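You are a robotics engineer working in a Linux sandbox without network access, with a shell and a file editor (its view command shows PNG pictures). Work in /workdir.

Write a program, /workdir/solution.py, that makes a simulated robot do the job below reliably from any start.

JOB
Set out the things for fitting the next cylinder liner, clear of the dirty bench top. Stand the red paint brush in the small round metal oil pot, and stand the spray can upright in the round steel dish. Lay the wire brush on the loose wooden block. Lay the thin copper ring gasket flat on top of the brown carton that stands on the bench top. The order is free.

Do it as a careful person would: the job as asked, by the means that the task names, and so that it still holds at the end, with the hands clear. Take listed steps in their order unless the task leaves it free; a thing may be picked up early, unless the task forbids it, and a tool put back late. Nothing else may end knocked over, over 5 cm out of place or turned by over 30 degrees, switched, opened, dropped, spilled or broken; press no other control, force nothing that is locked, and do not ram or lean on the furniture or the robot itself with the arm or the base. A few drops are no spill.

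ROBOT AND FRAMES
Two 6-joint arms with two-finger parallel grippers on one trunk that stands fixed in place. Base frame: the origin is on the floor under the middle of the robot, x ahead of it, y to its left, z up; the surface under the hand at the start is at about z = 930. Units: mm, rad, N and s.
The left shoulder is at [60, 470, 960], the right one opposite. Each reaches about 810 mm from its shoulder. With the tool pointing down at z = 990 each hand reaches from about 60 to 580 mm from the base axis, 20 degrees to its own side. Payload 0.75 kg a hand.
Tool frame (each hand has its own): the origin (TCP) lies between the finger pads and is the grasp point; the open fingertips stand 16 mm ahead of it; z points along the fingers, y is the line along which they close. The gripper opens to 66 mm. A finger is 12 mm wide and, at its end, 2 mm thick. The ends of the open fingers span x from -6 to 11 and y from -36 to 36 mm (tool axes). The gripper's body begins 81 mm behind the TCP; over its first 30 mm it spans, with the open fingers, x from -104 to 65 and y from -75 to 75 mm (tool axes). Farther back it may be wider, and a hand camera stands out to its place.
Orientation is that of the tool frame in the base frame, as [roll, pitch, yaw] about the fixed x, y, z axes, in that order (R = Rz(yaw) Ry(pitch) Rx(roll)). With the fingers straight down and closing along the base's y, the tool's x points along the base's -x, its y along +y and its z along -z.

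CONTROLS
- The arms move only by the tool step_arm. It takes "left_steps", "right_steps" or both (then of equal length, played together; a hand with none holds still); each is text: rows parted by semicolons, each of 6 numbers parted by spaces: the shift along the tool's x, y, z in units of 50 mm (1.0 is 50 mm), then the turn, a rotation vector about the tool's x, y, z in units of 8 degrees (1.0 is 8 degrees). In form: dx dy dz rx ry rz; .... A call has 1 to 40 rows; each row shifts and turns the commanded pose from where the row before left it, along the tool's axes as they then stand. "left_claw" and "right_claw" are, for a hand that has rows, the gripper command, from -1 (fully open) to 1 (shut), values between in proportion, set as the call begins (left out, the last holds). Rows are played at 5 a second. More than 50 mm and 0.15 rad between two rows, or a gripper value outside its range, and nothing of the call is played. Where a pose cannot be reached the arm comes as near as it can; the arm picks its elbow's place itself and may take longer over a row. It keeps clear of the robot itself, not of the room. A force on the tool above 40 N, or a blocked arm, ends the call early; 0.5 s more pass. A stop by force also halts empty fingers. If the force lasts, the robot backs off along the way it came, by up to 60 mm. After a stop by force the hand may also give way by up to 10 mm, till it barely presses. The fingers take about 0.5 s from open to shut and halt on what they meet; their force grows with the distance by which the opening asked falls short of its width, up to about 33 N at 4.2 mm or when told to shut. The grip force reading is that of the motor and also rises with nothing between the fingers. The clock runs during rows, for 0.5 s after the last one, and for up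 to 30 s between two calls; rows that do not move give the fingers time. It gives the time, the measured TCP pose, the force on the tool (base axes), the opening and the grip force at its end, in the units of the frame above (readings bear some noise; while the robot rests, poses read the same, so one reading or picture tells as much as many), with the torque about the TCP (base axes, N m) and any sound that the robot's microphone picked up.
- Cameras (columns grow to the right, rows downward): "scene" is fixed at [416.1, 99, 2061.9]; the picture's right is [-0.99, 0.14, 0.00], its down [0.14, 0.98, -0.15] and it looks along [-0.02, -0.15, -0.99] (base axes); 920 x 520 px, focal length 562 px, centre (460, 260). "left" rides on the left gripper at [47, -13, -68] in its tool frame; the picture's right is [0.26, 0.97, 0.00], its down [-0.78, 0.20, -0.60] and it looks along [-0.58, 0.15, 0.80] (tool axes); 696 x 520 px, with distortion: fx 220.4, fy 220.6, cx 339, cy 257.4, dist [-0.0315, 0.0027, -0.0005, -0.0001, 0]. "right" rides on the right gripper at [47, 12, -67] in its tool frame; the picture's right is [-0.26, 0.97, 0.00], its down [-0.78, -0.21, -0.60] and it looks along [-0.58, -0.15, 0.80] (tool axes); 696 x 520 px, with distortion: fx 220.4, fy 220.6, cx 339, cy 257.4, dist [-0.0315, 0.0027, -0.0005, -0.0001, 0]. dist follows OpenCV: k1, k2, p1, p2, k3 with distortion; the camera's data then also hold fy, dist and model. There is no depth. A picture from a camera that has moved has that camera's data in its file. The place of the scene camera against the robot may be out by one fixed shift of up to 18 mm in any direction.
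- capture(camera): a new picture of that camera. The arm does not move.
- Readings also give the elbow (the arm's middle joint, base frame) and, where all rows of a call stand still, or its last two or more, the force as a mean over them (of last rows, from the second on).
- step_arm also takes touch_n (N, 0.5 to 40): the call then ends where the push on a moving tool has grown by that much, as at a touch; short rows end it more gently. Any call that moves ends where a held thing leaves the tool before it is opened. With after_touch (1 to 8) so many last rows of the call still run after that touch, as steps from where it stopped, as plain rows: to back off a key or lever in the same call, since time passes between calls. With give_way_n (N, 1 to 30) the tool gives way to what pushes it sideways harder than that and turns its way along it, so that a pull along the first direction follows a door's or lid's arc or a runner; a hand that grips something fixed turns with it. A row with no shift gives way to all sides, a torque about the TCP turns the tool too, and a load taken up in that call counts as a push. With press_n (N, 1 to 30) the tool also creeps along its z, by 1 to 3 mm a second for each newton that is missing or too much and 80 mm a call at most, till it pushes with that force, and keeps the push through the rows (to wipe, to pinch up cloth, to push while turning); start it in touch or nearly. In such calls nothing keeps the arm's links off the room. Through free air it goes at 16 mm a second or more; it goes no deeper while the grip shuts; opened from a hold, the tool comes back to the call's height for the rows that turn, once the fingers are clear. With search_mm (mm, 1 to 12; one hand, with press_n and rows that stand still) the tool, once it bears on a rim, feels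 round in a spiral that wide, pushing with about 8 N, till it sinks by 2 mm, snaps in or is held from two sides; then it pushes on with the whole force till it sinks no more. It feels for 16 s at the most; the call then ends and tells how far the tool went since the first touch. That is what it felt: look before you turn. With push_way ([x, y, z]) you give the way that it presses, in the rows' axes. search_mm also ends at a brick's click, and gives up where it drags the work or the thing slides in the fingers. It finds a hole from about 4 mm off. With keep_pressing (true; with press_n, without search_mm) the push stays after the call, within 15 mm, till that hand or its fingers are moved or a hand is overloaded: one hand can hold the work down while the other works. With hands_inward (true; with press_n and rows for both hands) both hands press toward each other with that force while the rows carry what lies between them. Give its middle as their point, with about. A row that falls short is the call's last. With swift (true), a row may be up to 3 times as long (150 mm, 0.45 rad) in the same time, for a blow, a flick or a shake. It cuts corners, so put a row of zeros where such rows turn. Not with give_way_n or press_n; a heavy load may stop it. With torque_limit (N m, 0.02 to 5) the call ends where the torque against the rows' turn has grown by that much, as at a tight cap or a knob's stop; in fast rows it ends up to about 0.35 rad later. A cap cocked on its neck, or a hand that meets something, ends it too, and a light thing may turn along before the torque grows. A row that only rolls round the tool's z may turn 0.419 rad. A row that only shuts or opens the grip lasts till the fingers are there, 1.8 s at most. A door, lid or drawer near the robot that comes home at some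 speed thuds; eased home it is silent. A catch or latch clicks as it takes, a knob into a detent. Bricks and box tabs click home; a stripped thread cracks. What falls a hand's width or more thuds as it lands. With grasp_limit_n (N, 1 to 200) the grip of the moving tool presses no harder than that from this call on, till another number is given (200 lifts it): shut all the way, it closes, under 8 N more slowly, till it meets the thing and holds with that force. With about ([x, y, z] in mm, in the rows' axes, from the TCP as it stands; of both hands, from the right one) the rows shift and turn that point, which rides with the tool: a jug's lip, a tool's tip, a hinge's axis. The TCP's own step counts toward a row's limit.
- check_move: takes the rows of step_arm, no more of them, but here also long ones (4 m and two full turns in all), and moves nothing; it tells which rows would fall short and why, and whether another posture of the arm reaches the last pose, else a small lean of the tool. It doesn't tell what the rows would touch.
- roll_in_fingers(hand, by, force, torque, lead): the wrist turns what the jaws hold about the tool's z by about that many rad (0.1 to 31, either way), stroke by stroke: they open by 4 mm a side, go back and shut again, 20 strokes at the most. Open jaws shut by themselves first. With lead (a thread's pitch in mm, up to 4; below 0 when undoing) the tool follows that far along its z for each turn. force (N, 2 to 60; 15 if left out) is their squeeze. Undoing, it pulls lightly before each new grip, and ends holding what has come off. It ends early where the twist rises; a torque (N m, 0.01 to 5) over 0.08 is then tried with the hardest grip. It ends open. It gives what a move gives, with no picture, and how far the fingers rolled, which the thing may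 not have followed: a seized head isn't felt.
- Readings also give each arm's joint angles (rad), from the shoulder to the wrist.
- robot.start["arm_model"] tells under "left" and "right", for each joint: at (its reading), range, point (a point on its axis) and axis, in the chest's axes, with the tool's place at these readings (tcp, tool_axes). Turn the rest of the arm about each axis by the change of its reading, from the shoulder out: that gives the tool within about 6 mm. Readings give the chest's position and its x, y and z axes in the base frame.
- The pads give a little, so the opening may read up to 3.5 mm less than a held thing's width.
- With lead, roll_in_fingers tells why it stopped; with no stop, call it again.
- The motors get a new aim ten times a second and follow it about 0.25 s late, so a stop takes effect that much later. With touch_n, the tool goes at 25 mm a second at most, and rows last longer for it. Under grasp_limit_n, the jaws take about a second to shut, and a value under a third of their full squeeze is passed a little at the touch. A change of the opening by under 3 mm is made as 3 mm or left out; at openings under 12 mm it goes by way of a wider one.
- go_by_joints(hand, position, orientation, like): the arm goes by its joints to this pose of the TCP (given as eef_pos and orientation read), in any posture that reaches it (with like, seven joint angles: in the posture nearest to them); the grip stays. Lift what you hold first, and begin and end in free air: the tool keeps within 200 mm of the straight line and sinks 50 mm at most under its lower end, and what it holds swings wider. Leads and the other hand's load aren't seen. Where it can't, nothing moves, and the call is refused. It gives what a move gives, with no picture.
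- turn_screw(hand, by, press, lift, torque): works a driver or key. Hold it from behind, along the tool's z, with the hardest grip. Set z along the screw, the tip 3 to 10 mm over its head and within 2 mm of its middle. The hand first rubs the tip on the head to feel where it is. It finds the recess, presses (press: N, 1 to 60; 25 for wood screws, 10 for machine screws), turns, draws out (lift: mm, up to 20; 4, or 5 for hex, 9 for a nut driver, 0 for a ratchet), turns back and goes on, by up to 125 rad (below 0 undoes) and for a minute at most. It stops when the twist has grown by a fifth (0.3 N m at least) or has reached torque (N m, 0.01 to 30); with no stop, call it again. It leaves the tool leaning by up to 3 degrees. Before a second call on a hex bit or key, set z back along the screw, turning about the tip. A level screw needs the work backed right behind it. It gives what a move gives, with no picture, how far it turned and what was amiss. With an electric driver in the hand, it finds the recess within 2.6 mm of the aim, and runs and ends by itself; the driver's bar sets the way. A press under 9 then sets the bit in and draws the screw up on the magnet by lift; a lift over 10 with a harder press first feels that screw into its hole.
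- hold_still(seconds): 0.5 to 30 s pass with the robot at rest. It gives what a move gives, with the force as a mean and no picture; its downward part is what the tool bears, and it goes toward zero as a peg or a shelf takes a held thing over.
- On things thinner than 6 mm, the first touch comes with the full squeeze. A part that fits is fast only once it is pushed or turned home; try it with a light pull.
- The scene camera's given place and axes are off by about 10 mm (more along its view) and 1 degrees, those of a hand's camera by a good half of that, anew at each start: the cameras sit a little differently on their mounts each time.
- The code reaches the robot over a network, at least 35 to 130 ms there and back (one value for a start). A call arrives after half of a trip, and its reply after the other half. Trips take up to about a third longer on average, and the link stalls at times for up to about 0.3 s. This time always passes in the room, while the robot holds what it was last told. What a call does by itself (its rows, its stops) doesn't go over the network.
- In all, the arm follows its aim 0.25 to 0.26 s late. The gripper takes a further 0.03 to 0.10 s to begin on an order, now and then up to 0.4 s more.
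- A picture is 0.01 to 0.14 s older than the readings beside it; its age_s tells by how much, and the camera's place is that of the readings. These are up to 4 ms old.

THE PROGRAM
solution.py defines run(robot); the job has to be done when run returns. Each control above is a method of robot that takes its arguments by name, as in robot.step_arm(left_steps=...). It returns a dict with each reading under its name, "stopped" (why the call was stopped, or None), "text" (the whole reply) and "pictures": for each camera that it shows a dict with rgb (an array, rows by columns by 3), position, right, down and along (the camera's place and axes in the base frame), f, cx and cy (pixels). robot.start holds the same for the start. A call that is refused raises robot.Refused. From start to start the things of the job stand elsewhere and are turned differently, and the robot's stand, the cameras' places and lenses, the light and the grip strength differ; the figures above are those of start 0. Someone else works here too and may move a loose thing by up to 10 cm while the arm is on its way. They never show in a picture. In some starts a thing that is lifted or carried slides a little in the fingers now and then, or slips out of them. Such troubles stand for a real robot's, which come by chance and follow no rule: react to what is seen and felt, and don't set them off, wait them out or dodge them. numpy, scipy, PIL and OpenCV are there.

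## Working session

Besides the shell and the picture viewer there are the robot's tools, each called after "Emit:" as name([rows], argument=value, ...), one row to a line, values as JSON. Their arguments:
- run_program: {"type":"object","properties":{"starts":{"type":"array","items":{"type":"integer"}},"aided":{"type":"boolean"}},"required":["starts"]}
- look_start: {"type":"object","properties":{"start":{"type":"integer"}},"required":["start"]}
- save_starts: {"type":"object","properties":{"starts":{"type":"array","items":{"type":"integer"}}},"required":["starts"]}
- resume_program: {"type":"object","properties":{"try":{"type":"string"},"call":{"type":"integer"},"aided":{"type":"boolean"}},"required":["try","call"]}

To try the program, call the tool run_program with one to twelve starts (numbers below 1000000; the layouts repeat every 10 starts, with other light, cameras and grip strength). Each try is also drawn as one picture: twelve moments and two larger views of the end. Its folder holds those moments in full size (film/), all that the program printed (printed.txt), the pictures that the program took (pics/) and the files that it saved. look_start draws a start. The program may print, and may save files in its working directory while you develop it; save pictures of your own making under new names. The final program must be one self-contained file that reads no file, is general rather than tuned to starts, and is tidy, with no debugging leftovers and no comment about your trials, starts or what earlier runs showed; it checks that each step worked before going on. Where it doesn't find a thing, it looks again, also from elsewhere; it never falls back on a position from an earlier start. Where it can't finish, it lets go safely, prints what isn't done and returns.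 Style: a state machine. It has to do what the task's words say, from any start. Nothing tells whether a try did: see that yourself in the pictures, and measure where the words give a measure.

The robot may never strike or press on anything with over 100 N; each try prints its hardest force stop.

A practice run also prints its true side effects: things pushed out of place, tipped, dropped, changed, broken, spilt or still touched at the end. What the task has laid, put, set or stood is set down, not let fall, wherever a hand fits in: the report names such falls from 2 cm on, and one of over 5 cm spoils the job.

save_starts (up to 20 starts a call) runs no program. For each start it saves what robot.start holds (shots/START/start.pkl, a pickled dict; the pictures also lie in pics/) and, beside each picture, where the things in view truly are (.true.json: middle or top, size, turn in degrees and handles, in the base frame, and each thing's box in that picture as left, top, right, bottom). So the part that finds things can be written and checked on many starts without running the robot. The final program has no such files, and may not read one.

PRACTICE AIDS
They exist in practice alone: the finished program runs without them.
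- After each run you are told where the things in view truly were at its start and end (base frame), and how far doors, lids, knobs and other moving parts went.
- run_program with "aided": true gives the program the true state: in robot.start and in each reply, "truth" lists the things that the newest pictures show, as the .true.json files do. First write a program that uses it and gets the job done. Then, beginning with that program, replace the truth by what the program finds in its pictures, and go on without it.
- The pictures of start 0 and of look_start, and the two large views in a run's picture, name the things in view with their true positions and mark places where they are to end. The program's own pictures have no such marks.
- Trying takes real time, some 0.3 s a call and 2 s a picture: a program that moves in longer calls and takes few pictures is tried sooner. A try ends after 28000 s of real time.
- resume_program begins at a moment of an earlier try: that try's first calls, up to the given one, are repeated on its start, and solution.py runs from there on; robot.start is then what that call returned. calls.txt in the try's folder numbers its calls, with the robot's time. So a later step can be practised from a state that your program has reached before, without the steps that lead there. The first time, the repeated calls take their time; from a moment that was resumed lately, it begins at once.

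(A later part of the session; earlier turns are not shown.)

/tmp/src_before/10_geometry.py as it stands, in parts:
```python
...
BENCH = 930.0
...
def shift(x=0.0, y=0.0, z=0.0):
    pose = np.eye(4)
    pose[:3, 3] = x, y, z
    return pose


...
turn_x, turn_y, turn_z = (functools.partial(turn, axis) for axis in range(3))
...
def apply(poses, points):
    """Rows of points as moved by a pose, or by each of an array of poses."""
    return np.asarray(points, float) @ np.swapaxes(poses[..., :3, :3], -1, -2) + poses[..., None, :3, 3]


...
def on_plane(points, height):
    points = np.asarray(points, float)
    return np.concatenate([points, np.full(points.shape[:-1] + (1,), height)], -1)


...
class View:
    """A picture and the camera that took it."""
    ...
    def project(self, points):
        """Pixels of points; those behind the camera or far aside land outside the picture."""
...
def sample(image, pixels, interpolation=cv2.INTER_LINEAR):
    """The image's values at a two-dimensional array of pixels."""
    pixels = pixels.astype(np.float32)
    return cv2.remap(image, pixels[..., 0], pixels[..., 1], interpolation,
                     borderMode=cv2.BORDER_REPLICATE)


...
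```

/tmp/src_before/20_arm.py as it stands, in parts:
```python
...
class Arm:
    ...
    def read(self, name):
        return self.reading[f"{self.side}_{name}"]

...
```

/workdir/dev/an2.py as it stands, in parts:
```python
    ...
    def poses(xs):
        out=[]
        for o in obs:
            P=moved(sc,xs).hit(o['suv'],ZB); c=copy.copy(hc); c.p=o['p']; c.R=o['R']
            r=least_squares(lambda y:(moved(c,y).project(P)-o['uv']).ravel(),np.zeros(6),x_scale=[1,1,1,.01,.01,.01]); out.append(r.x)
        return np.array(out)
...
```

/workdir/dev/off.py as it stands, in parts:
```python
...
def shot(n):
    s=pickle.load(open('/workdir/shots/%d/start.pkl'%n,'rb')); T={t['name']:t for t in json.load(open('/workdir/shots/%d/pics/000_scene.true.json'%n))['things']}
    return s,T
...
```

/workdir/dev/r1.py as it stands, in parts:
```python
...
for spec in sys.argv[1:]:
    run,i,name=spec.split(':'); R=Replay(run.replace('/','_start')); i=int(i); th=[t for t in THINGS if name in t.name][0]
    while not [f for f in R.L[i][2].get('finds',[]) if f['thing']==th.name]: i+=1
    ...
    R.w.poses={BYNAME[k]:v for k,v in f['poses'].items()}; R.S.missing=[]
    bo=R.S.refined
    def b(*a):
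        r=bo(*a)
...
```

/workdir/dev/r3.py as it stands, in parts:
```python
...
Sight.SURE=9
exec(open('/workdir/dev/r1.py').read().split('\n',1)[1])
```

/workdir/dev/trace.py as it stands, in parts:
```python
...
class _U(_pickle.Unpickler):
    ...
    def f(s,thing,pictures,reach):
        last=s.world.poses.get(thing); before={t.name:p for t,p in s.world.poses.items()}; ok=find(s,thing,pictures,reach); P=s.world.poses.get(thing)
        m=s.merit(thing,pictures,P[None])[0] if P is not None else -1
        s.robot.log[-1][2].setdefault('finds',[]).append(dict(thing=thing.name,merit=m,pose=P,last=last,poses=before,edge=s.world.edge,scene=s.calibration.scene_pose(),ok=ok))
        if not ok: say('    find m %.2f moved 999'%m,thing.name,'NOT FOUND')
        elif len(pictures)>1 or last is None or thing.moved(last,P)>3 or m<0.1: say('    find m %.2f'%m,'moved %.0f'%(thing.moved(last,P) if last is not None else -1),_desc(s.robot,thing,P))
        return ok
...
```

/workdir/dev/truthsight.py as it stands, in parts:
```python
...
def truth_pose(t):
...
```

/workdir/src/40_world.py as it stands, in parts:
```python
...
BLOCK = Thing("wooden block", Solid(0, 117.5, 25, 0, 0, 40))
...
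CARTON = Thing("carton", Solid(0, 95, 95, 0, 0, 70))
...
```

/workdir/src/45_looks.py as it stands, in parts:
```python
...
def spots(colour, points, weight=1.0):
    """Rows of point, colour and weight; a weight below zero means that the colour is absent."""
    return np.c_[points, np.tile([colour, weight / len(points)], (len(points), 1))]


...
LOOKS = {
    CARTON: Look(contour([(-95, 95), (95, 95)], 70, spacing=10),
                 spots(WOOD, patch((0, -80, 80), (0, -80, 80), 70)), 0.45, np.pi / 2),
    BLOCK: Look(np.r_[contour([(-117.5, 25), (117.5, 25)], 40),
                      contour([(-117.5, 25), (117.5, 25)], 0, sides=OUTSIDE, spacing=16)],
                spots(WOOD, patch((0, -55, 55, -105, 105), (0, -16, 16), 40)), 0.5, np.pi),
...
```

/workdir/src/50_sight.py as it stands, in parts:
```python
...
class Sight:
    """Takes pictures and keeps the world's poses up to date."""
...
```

```bash
cd /workdir && python3 - <<'E'
s=open('dev/r1.py').read()
s=s.replace("run,i,name=spec.split(':');","run,i,name,*push=spec.split(':');")
s=s.replace("    bo=R.S.refined\n","    if push: R.w.poses[th]=shift(float(push[0]),float(push[1]))@f['last']@turn_z(np.radians(float(push[2])))\n    bo=R.S.refined\n")
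open('dev/r1.py','w').write(s)
E
python3 dev/r1.py 016/25:45:block:61:-33:-6 016/25:129:carton:22:-76:10 016/26:45:wire:60:40:5 018/44:81:wire:60:40:5 2>&1 | cut -c1-200
```

```text
016/25 45
  -0.35 1  [632, 142, 950] yaw -10 tilt 0 ERR [59, -23, 0] 
  0.00 2500  [588, -10, 950] yaw 45 tilt 0 ERR [15, -175, 0] 
  0.00 2500  [589, -10, 950] yaw 133 tilt 0 ERR [16, -175, 0] 
  -0.03 2500  [570, -12, 950] yaw 122 tilt 0 ERR [-3, -177, 0] 
False wooden block [638, 126, 950] yaw -6 tilt 0 ERR [65, -39, 0] true yaw -180.0 tilt 0
found -0.51 [([0.01, 0.71], [-0.82])]
true 0.08 [([0.45, 0.68], [-0.16])]
016/25 129
  -0.71 1  [608, -83, 965] yaw 101 tilt 0 ERR [18, -83, 0] 
  -0.17 2500  [592, -5, 965] yaw 0 tilt 0 ERR [2, -5, 0] 
  -0.48 2500  [688, -6, 965] yaw -1 tilt 0 ERR [98, -6, 0] 
  -0.17 2500  [592, -5, 965] yaw 89 tilt 0 ERR [2, -5, 0] 
False carton [614, -81, 965] yaw 99 tilt 0 ERR [24, -81, 0] true yaw -90.0 tilt 0
found -0.83 [([-0.04, 0.98], [-0.6]), ([0.04, 0.45], [-0.34])]
true -0.17 [([0.6, 0.99], [-0.34]), ([0.18, 0.63], [-0.77])]
016/26 45
  -0.49 1  [646, 449, 950] yaw -69 tilt 0 ERR [67, 33, 0] 
  0.17 518  [582, 419, 950] yaw -77 tilt 0 ERR [3, 3, 0] 
  0.12 518  [578, 423, 950] yaw 101 tilt 0 ERR [-1, 7, 0] 
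  0.17 518  [583, 415, 950] yaw -77 tilt 0 ERR [4, -1, 0] 
  -0.03 1738  [593, 186, 990] yaw 176 tilt 0 ERR [14, -230, 40] 
  -0.11 1738  [562, 183, 990] yaw -1 tilt 0 ERR [-17, -233, 40] 
  0.20 1034  [595, 431, 948] yaw -78 tilt 95 ERR [16, 15, -2] 
  0.14 1449  [588, 428, 976] yaw -74 tilt 85 ERR [9, 12, 26] 
  0.19 1490  [586, 430, 973] yaw -82 tilt 91 ERR [7, 14, 23] 
  0.25 1153  [569, 422, 949] yaw -78 tilt 82 ERR [-10, 6, -1] 
  0.22 1487  [563, 419, 966] yaw -75 tilt 82 ERR [-16, 3, 16] 
  0.25 1561  [561, 422, 969] yaw -81 tilt 80 ERR [-18, 6, 19] 
  0.20 1345  [589, 419, 953] yaw -77 tilt 177 ERR [10, 3, 3] 
  0.18 1347  [587, 417, 961] yaw -76 tilt 175 ERR [8, 1, 11] 
  0.17 1673  [584, 415, 971] yaw -80 tilt 170 ERR [5, -1, 21] 
  0.24 2256  [583, 418, 957] yaw -76 tilt 8 ERR [4, 2, 7] 
  0.23 847  [580, 418, 969] yaw -74 tilt 11 ERR [1, 2, 19] 
  0.22 634  [585, 416, 953] yaw -79 tilt 11 ERR [6, 0, 3] 
True wire brush [569, 422, 949] yaw -78 tilt 82 ERR [-10, 6, -1] true yaw -77.0 tilt 0
found 0.25 [([0.42, 0.82], [1.2])]
true 0.14 [([0.32, 0.85], [1.2])]
018/44 81
  -0.38 1  [533, 519, 950] yaw -114 tilt 0 ERR [45, 51, 0] 
  0.07 2449  [484, 471, 950] yaw -117 tilt 0 ERR [-4, 3, 0] 
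  0.10 2449  [494, 499, 950] yaw -114 tilt 0 ERR [6, 31, 0] 
  0.05 2449  [480, 473, 950] yaw 65 tilt 0 ERR [-8, 5, 0] 
  0.08 2387  [497, 477, 945] yaw -121 tilt 89 ERR [9, 9, -5] 
  0.10 2463  [494, 476, 959] yaw -121 tilt 88 ERR [6, 8, 9] 
  0.05 2412  [475, 464, 951] yaw 61 tilt 84 ERR [-13, -4, 1] 
  0.06 2330  [484, 482, 946] yaw -117 tilt 90 ERR [-4, 14, -4] 
  0.07 2455  [485, 482, 947] yaw -118 tilt 89 ERR [-3, 14, -3] 
  -0.00 2351  [511, 494, 954] yaw 66 tilt 78 ERR [23, 26, 4] 
  0.21 2374  [486, 470, 957] yaw -116 tilt 171 ERR [-2, 2, 7] 
  0.22 2439  [487, 474, 955] yaw -116 tilt 177 ERR [-1, 6, 5] 
  0.16 2429  [486, 474, 952] yaw -116 tilt 178 ERR [-2, 6, 2] 
  0.17 2449  [479, 470, 953] yaw -118 tilt 11 ERR [-9, 2, 3] 
  0.14 2451  [485, 468, 953] yaw -117 tilt 14 ERR [-3, 0, 3] 
  0.13 2342  [489, 476, 954] yaw -118 tilt 14 ERR [1, 8, 4] 
True wire brush [487, 474, 955] yaw -116 tilt 177 ERR [-1, 6, 5] true yaw -119.0 tilt 0
found 0.22 [([0.1, 0.31], [0.52]), ([0.23, 0.5], [0.93])]
true 0.08 [([0.14, 0.32], [0.43]), ([0.13, 0.46], [0.57])]
```

View /workdir/dev/h.png

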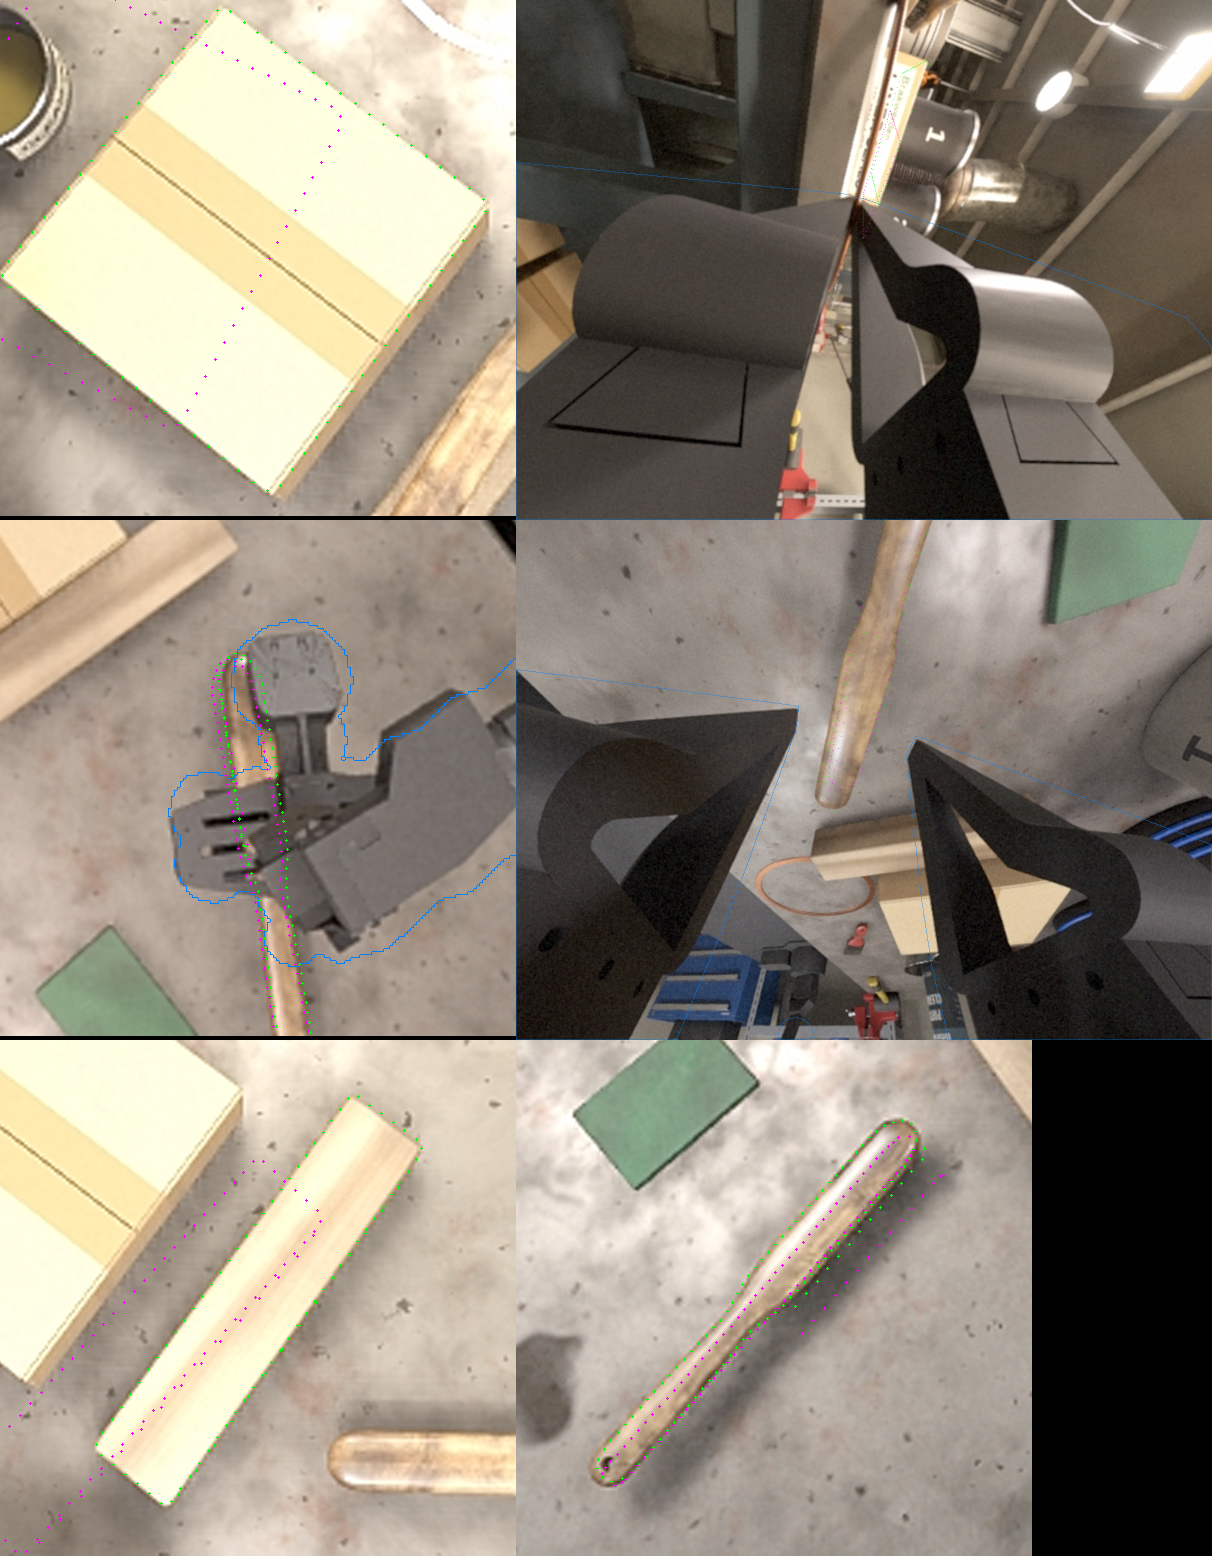

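```bash
cd /workdir && ls shots | wc -l && cat dev/s2.py && cat > dev/s8.py <<'E'
exec(open('/workdir/dev/off.py').read())
import os
for n in sorted(map(int,os.listdir('/workdir/shots'))):
    s,T=shot(n); v=View(s['pictures']['scene']); out=[]
    bench=np.median(sample(v.rgb,v.project(on_plane(Sight.TOP.points[Sight.TOP.points[...,0]>330][None],BENCH)))[0],0)
    for name,th in(('liner seals box',CARTON),('wooden block',BLOCK)):
        P=truth_pose(T[name]); px=sample(v.rgb,v.project(apply(P,LOOKS[th].spots[:,:3]*[.7,.5,1]))[None])[0]
        out.append((np.median(px,0).astype(int).tolist(),round((px[:,0]>=250).mean(),1)))
    if max(o[1] for o in out)>0.2: print(n,bench,out)
E
python3 dev/s8.py
```

```text
20
# global search on the saved start pictures
exec(open('/workdir/dev/off.py').read())
for n in map(int,sys.argv[1:]):
    s,T=shot(n); r=Rb(); r.start=s; arms=[Arm(r,'left'),Arm(r,'right')]; w=World(arms); S=Sight(r,arms,Calibration(r,arms),w)
    t=time.time(); pic=S.picture(None,View(s['pictures']['scene'])); line='%2d'%n; im=cv2.resize(pic.view.rgb,None,fx=1.6,fy=1.6); d0=None
    for th in THINGS:
        S.find(th,[pic],450); P=w.poses.get(th); m=S.merit(th,[pic],P[None])[0] if P is not None else 0
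        if P is None: line+=' | %s none'%th.name[-4:]; continue
        w.poses[th]=P; draw(im,pic.view,th,P); d=(P-truth_pose(T[TNAME[th]]))[:2,3] if TNAME[th] in T else np.array([999,999])
        if d0 is None: d0=d
        e=np.linalg.norm(d-d0); dy=np.degrees(wrap(bearing(P[:,0])-np.radians(T[TNAME[th]]['yaw']),LOOKS[th].period)) if LOOKS[th].period and TNAME[th] in T else 0
        line+=' |%s%s %.2f %2.0f %+3.0f'%('*' if e>16 or (abs(dy)>5 and th is not CAN) else ' ',th.name[:2],m,e,dy)
    print(line,'%.1fs'%(time.time()-t))
im[cv2.resize(pic.robot.heights,None,fx=1.6,fy=1.6)>0,2]=160
cv2.imwrite('/workdir/dev/h.png',im[:,:,::-1])
0 [155. 132. 115.] [([255, 225, 172], np.float64(0.7)), ([153, 129, 119], np.float64(0.0))]
2 [116. 101.  87.] [([254, 223, 168], np.float64(0.7)), ([225, 185, 149], np.float64(0.1))]
5 [143. 128. 113.] [([233, 183, 126], np.float64(0.3)), ([233, 195, 159], np.float64(0.1))]
7 [148. 132. 114.] [([251, 221, 171], np.float64(0.6)), ([215, 177, 142], np.float64(0.1))]
8 [147. 133. 120.] [([254, 228, 179], np.float64(0.7)), ([229, 190, 156], np.float64(0.1))]
10 [128. 117. 107.] [([248, 214, 167], np.float64(0.3)), ([205, 171, 139], np.float64(0.0))]
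12 [109.  96.  85.] [([253, 217, 165], np.float64(0.7)), ([202, 164, 128], np.float64(0.0))]
13 [114. 109.  99.] [([251, 221, 171], np.float64(0.6)), ([210, 182, 148], np.float64(0.0))]
16 [148. 137. 128.] [([253, 242, 198], np.float64(0.7)), ([235, 199, 166], np.float64(0.3))]
```

Emit:
save_starts(starts=[25,100,101,102,103,104,105,106,107,108,109,110,111,112,113,114,115,116,117,118])

```text
shots/25: start.pkl, pics/000_scene.true.json, pics/000_right.true.json, pics/000_left.true.json
shots/100: start.pkl, pics/000_scene.true.json, pics/000_right.true.json, pics/000_left.true.json
shots/101: start.pkl, pics/000_scene.true.json, pics/000_right.true.json, pics/000_left.true.json
shots/102: start.pkl, pics/000_scene.true.json, pics/000_right.true.json, pics/000_left.true.json
shots/103: start.pkl, pics/000_scene.true.json, pics/000_right.true.json, pics/000_left.true.json
shots/104: start.pkl, pics/000_scene.true.json, pics/000_right.true.json, pics/000_left.true.json
shots/105: start.pkl, pics/000_scene.true.json, pics/000_right.true.json, pics/000_left.true.json
shots/106: start.pkl, pics/000_scene.true.json, pics/000_right.true.json, pics/000_left.true.json
shots/107: start.pkl, pics/000_scene.true.json, pics/000_right.true.json, pics/000_left.true.json
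shots/108: start.pkl, pics/000_scene.true.json, pics/000_right.true.json, pics/000_left.true.json
shots/109: start.pkl, pics/000_scene.true.json, pics/000_right.true.json, pics/000_left.true.json
shots/110: start.pkl, pics/000_scene.true.json, pics/000_right.true.json, pics/000_left.true.json
shots/111: start.pkl, pics/000_scene.true.json, pics/000_right.true.json, pics/000_left.true.json
shots/112: start.pkl, pics/000_scene.true.json, pics/000_right.true.json, pics/000_left.true.json
shots/113: start.pkl, pics/000_scene.true.json, pics/000_right.true.json, pics/000_left.true.json
shots/114: start.pkl, pics/000_scene.true.json, pics/000_right.true.json, pics/000_left.true.json
shots/115: start.pkl, pics/000_scene.true.json, pics/000_right.true.json, pics/000_left.true.json
shots/116: start.pkl, pics/000_scene.true.json, pics/000_right.true.json, pics/000_left.true.json
shots/117: start.pkl, pics/000_scene.true.json, pics/000_right.true.json, pics/000_left.true.json
shots/118: start.pkl, pics/000_scene.true.json, pics/000_right.true.json, pics/000_left.true.json
```

Emit:
save_starts(starts=[119,120,121,122,123,124,125,126,127,128,129,130,131,132,133,134,135,136,137,138])

```text
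shots/119: start.pkl, pics/000_scene.true.json, pics/000_right.true.json, pics/000_left.true.json
shots/120: start.pkl, pics/000_scene.true.json, pics/000_right.true.json, pics/000_left.true.json
shots/121: start.pkl, pics/000_scene.true.json, pics/000_right.true.json, pics/000_left.true.json
shots/122: start.pkl, pics/000_scene.true.json, pics/000_right.true.json, pics/000_left.true.json
shots/123: start.pkl, pics/000_scene.true.json, pics/000_right.true.json, pics/000_left.true.json
shots/124: start.pkl, pics/000_scene.true.json, pics/000_right.true.json, pics/000_left.true.json
shots/125: start.pkl, pics/000_scene.true.json, pics/000_right.true.json, pics/000_left.true.json
shots/126: start.pkl, pics/000_scene.true.json, pics/000_right.true.json, pics/000_left.true.json
shots/127: start.pkl, pics/000_scene.true.json, pics/000_right.true.json, pics/000_left.true.json
shots/128: start.pkl, pics/000_scene.true.json, pics/000_right.true.json, pics/000_left.true.json
shots/129: start.pkl, pics/000_scene.true.json, pics/000_right.true.json, pics/000_left.true.json
shots/130: start.pkl, pics/000_scene.true.json, pics/000_right.true.json, pics/000_left.true.json
shots/131: start.pkl, pics/000_scene.true.json, pics/000_right.true.json, pics/000_left.true.json
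shots/132: start.pkl, pics/000_scene.true.json, pics/000_right.true.json, pics/000_left.true.json
shots/133: start.pkl, pics/000_scene.true.json, pics/000_right.true.json, pics/000_left.true.json
shots/134: start.pkl, pics/000_scene.true.json, pics/000_right.true.json, pics/000_left.true.json
shots/135: start.pkl, pics/000_scene.true.json, pics/000_right.true.json, pics/000_left.true.json
shots/136: start.pkl, pics/000_scene.true.json, pics/000_right.true.json, pics/000_left.true.json
shots/137: start.pkl, pics/000_scene.true.json, pics/000_right.true.json, pics/000_left.true.json
shots/138: start.pkl, pics/000_scene.true.json, pics/000_right.true.json, pics/000_left.true.json
```

```bash
cd /workdir && python3 dev/s8.py | sed 's/np.float64//g' | tail -32; (python3 dev/s2.py 25 $(seq 100 118) > /tmp/a.txt & python3 dev/s2.py $(seq 119 138) > /tmp/b.txt; wait); cat /tmp/a.txt /tmp/b.txt
```

```text
0 [155. 132. 115.] [([255, 225, 172], (0.7)), ([153, 129, 119], (0.0))]
2 [116. 101.  87.] [([254, 223, 168], (0.7)), ([225, 185, 149], (0.1))]
5 [143. 128. 113.] [([233, 183, 126], (0.3)), ([233, 195, 159], (0.1))]
7 [148. 132. 114.] [([251, 221, 171], (0.6)), ([215, 177, 142], (0.1))]
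8 [147. 133. 120.] [([254, 228, 179], (0.7)), ([229, 190, 156], (0.1))]
10 [128. 117. 107.] [([248, 214, 167], (0.3)), ([205, 171, 139], (0.0))]
12 [109.  96.  85.] [([253, 217, 165], (0.7)), ([202, 164, 128], (0.0))]
13 [114. 109.  99.] [([251, 221, 171], (0.6)), ([210, 182, 148], (0.0))]
16 [148. 137. 128.] [([253, 242, 198], (0.7)), ([235, 199, 166], (0.3))]
25 [174. 156. 134.] [([254, 254, 207], (0.8)), ([253, 233, 182], (0.9))]
105 [137. 120. 108.] [([249, 216, 166], (0.3)), ([214, 176, 146], (0.0))]
108 [140. 128. 115.] [([255, 223, 169], (0.7)), ([214, 178, 142], (0.0))]
109 [105.  92.  78.] [([254, 214, 156], (0.7)), ([201, 162, 123], (0.1))]
112 [124. 112.  99.] [([255, 232, 174], (0.7)), ([210, 175, 138], (0.1))]
114 [120. 105.  91.] [([255, 239, 177], (1.0)), ([233, 194, 155], (0.4))]
118 [121. 112. 101.] [([251, 212, 160], (0.6)), ([213, 178, 141], (0.0))]
124 [110.  98.  89.] [([245, 207, 158], (0.3)), ([209, 173, 139], (0.0))]
129 [114. 103.  92.] [([254, 228, 176], (0.7)), ([225, 190, 153], (0.3))]
131 [138. 121. 107.] [([238, 187, 129], (0.3)), ([215, 176, 140], (0.1))]
132 [109.  98.  92.] [([253, 214, 166], (0.6)), ([222, 187, 155], (0.1))]
135 [150. 128. 112.] [([255, 248, 183], (1.0)), ([253, 211, 176], (0.6))]
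137 [127. 116. 103.] [([217, 168, 114], (0.3)), ([206, 169, 135], (0.0))]
25 | rton none | wo 0.07  0  -1 | oi 0.17  4  +0 | st 0.14 10  +0 | sp 0.19  7 -38 | wi 0.29  2  -0 | co 0.28  4  +0 | pa 0.23  7  +0 3.3s
100 | ca 0.43  0  +0 | wo 0.28  1  +1 | oi 0.19  2  +0 | st 0.15  4  +0 | sp 0.12  5 -30 | wi 0.24  4  +1 | co 0.50  2  +0 | pa 0.14  3  +2 3.0s
101 | ca 0.15  0  -0 | wo 0.19  6  -1 | oi 0.20  3  +0 | st 0.18  3  +0 | sp 0.09  8 -40 | wi 0.26  5  +0 | co 0.49  4  +0 | pa 0.38  6  +1 3.0s
102 | ca 0.42  0  +0 | wo 0.08  2  +0 | oi 0.18  2  +0 | st 0.20  2  +0 | sp 0.12  2 -51 | wi 0.22  3  -1 | co 0.54  1  +0 | pa 0.42  4  -1 3.2s
103 | ca 0.17  0  +0 | wo 0.05  8  +1 | oi 0.14  6  +0 | st 0.14  5  +0 | sp 0.16 10 -28 | wi 0.16  7  -1 | co 0.46  7  +0 | pa 0.44  9  +0 3.1s
104 | ca 0.39  0  +1 | wo 0.29  2  +1 | oi 0.23  3  +0 | st 0.14  7  +0 | sp 0.17 10 -39 | wi 0.21  7  +1 | co 0.54  3  +0 | pa 0.14  6  +1 2.8s
105 | ca 0.30  0  +0 | wo 0.32  2  +0 | oi 0.21  3  +0 | st 0.13  5  +0 | sp 0.11  5 -38 | wi 0.20  9  -1 | co 0.43  2  +0 | pa 0.25  4  +0 2.9s
106 | ca 0.20  0  +0 | wo 0.26  5  +0 | oi 0.20  4  +0 | st 0.17  4  +0 | sp 0.12  9 -40 | wi 0.27 11  +0 | co 0.43  6  +0 | pa 0.33  4  +0 3.1s
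107 | ca 0.26  0  +0 | wo 0.31  2  +0 | oi 0.14  2  +0 | st 0.16  2  +0 | sp 0.16  5 -38 | wi 0.22  5  +0 | co 0.38  4  +0 | pa 0.40  3  +0 3.1s
108 | ca 0.37  0  -0 | wo 0.29  2  -0 | oi 0.18  2  +0 | st 0.20  4  +0 | sp 0.20  8 -39 | wi 0.29  7  -1 | co 0.31  3  +0 | pa 0.39  4  -1 2.9s
109 | ca 0.39  0  -0 | wo 0.32  2  -1 | oi 0.19  3  +0 | st 0.17  5  +0 | sp 0.15  7 -59 | wi 0.33  0  -1 | co 0.32  1  +0 | pa 0.14  4  +2 3.5s
110 | ca 0.46  0  -0 | wo 0.26  1  -0 | oi 0.19  2  +0 | st 0.13  4  +0 | sp 0.10  4 -45 | wi 0.24  2  -1 | co 0.55  2  +0 | pa 0.19  4  -1 2.8s
111 | ca 0.34  0  -0 | wo 0.25  1  -0 | oi 0.21  3  +0 | st 0.12  6  +0 | sp 0.19  6 -52 | wi 0.28  2  +0 | co 0.30  2  +0 | pa 0.39  4  -0 3.3s
112 | ca 0.31  0  -0 | wo 0.34  2  -0 | oi 0.21  4  +0 | st 0.09  2  +0 | sp 0.16  6 -40 | wi 0.22  7  -1 | co 0.44  2  +0 | pa 0.40  6  -1 3.1s
113 | ca 0.23  0  +0 | wo 0.34  5  +0 | oi 0.19  2  +0 | st 0.13  2  +0 | sp 0.10  6  +6 | wi 0.23  5  +1 | co 0.40  6  +0 | pa 0.09  8  -1 2.9s
114 | ca 0.38  0  +0 | wo 0.26  1  -0 | oi 0.18  2  +0 | st 0.15  2  +0 | sp 0.18  6 -41 | wi 0.20  5  -0 | co 0.28  2  +0 | pa 0.24  0  -1 2.8s
115 | ca 0.29  0  -1 | wo 0.22  8  -1 | oi 0.17  3  +0 | st 0.15  6  +0 | sp 0.18  7 -44 | wi 0.28 13  -1 | co 0.31  7  +0 | pa 0.32  3  -0 3.1s
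116 | ca 0.49  0  -1 | wo 0.34  4  -1 | oi 0.13  5  +0 | st 0.10  7  +0 | sp 0.16 14 -60 | wi 0.28  9  -2 | co 0.38  6  +0 | pa 0.29  8  -2 3.1s
117 | ca 0.37  0  -0 | wo 0.23  1  -0 | oi 0.11  6  +0 | st 0.16  7  +0 | sp 0.30  9 -35 | wi 0.26 12  +0 | co 0.41  3  +0 | pa 0.34  6  -0 3.0s
118 | ca 0.48  0  +0 | wo 0.34  0  +0 | oi 0.20  0  +0 | st 0.17  3  +0 | sp 0.18  2 -41 | wi 0.30  1  -1 | co 0.39  1  +0 | pa 0.41  3  -0 2.7s
119 | ca 0.42  0  -1 | wo 0.32  2  -1 | oi 0.22  3  +0 | st 0.18  9  +0 | sp 0.16  9 -37 | wi 0.31  5  -2 | co 0.38  4  +0 |*pa 0.06 660 -144 4.2s
120 | ca 0.40  0  +0 | wo 0.38  1  +0 | oi 0.21  3  +0 | st 0.15  1  +0 | sp 0.14  4 -55 | wi 0.22  5  -0 | co 0.56  1  +0 | pa 0.36  3  -0 3.1s
121 | ca 0.23  0  -0 | wo 0.26  1  -0 | oi 0.19  5  +0 | st 0.13 10  +0 | sp 0.27 12 -45 | wi 0.28  3  -0 | co 0.23  6  +0 | pa 0.20  8  -1 2.7s
122 | ca 0.29  0  +1 | wo 0.33  2  +1 | oi 0.21  5  +0 | st 0.15  8  +0 | sp 0.21 14 -41 | wi 0.27  7  +1 | co 0.20  6  +0 | pa 0.39 14  -0 2.8s
123 | ca 0.40  0  -0 | wo 0.32  1  +0 | oi 0.19  1  +0 | st 0.18  6  +0 | sp 0.16  5 -41 | wi 0.23  4  -0 | co 0.37  0  +0 | pa 0.39  5  +0 3.1s
124 | ca 0.34  0  +0 | wo 0.29  1  +0 | oi 0.20  1  +0 | st 0.12  3  +0 | sp 0.13  5 -30 | wi 0.25  2  -1 | co 0.36  1  +0 | pa 0.30  0  +0 2.6s
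125 | ca 0.27  0  -1 | wo 0.33  4  -1 | oi 0.17  8  +0 | st 0.15 12  +0 | sp 0.15  9 -51 | wi 0.33  6  -1 | co 0.32  4  +0 | pa 0.26  9  +0 3.2s
126 | ca 0.45  0  +1 | wo 0.26  2  +1 | oi 0.17  2  +0 | st 0.13  3  +0 | sp 0.15  4 -36 | wi 0.18  5  -1 | co 0.67  3  +0 | pa 0.26  4  -0 3.0s
127 | ca 0.37  0  -0 | wo 0.27  2  -0 | oi 0.12  1  +0 | st 0.20  4  +0 | sp 0.11  4 -44 | wi 0.24  1  -0 | co 0.56  2  +0 | pa 0.38  6  -1 2.9s
128 | ca 0.21  0  +2 | wo 0.36  4  +1 | oi 0.17  6  +0 | st 0.15 10  +0 | sp 0.13 13 -40 | wi 0.30  8  +1 | co 0.44  6  +0 | pa 0.31  9  +0 3.0s
129 | ca 0.38  0  +0 | wo 0.31  2  -0 | oi 0.20  2  +0 | st 0.15  5  +0 | sp 0.19  5 -24 | wi 0.30  2  -1 | co 0.31  0  +0 | pa 0.19  2  +0 3.4s
130 | ca 0.26  0  -0 | wo 0.35  3  -0 | oi 0.19  1  +0 | st 0.14  5  +0 | sp 0.10  7 -53 | wi 0.25  7  -1 | co 0.43  5  +0 | rush none 3.0s
131 | ca 0.41  0  -1 | wo 0.25  1  -1 | oi 0.18  3  +0 | st 0.17  7  +0 | sp 0.14 10 -38 | wi 0.21  6  -1 | co 0.58  4  +0 | pa 0.36  3  -1 3.0s
132 | ca 0.50  0  +0 | wo 0.29  1  +0 | oi 0.20  2  +0 | st 0.19  1  +0 | sp 0.17  2 -38 | wi 0.25  3  +0 | co 0.46  2  +0 | pa 0.43  6  -0 3.1s
133 | ca 0.33  0  -0 | wo 0.27  5  -1 | oi 0.21  1  +0 | st 0.20  5  +0 | sp 0.12  5 -36 | wi 0.23 11  -2 | co 0.38  4  +0 | pa 0.33  5  +0 3.2s
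134 | ca 0.38  0  -1 | wo 0.19  2  -1 | oi 0.22  3  +0 | st 0.17  6  +0 | sp 0.12  8 -43 | wi 0.22  5  -0 | co 0.27  3  +0 | pa 0.32  6  -1 2.8s
135 | rton none | wo 0.08  0  -0 | oi 0.10 11  +0 | st 0.15 10  +0 |*sp 0.10 998 +49 | wi 0.18  3  -1 | co 0.37  2  +0 | pa 0.34  6  -0 2.9s
136 | ca 0.38  0  -1 | wo 0.29  3  -1 | oi 0.22  2  +0 | st 0.16  6  +0 | sp 0.14  7 -35 | wi 0.29  6  -1 | co 0.51  5  +0 | pa 0.37  5  -1 3.0s
137 | ca 0.44  0  -0 | wo 0.29  0  -1 | oi 0.16  2  +0 | st 0.17  4  +0 | sp 0.24  5 -48 | wi 0.27  2  +0 | co 0.32  3  +0 | pa 0.35  4  -0 2.9s
138 | ca 0.35  0  +0 | wo 0.28  3  +0 | oi 0.16  1  +0 | st 0.17  3  +0 | sp 0.18  9 -42 | wi 0.24  6  -1 | co 0.44  4  +0 | pa 0.29  3  -0 2.7s<string>:124: RuntimeWarning: invalid value encountered in matmul
<string>:126: RuntimeWarning: invalid value encountered in divide
<string>:124: RuntimeWarning: invalid value encountered in matmul
<string>:126: RuntimeWarning: invalid value encountered in divide
```

```bash
cd /workdir && sed -i 's/t=time.time(); pic=S.picture(None,View(s\[.pictures.\]\[.scene.\]));/& w.edge=S.front_edge(pic);/' dev/s2.py && python3 dev/s2.py 135
```

```text
135 | rton none | wo 0.08  0  -0 | oi 0.10 11  +0 | st 0.15 10  +0 |*sp 0.10 998 +49 | wi 0.18  3  -1 | co 0.37  2  +0 | pa 0.34  6  -0 3.0s
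```

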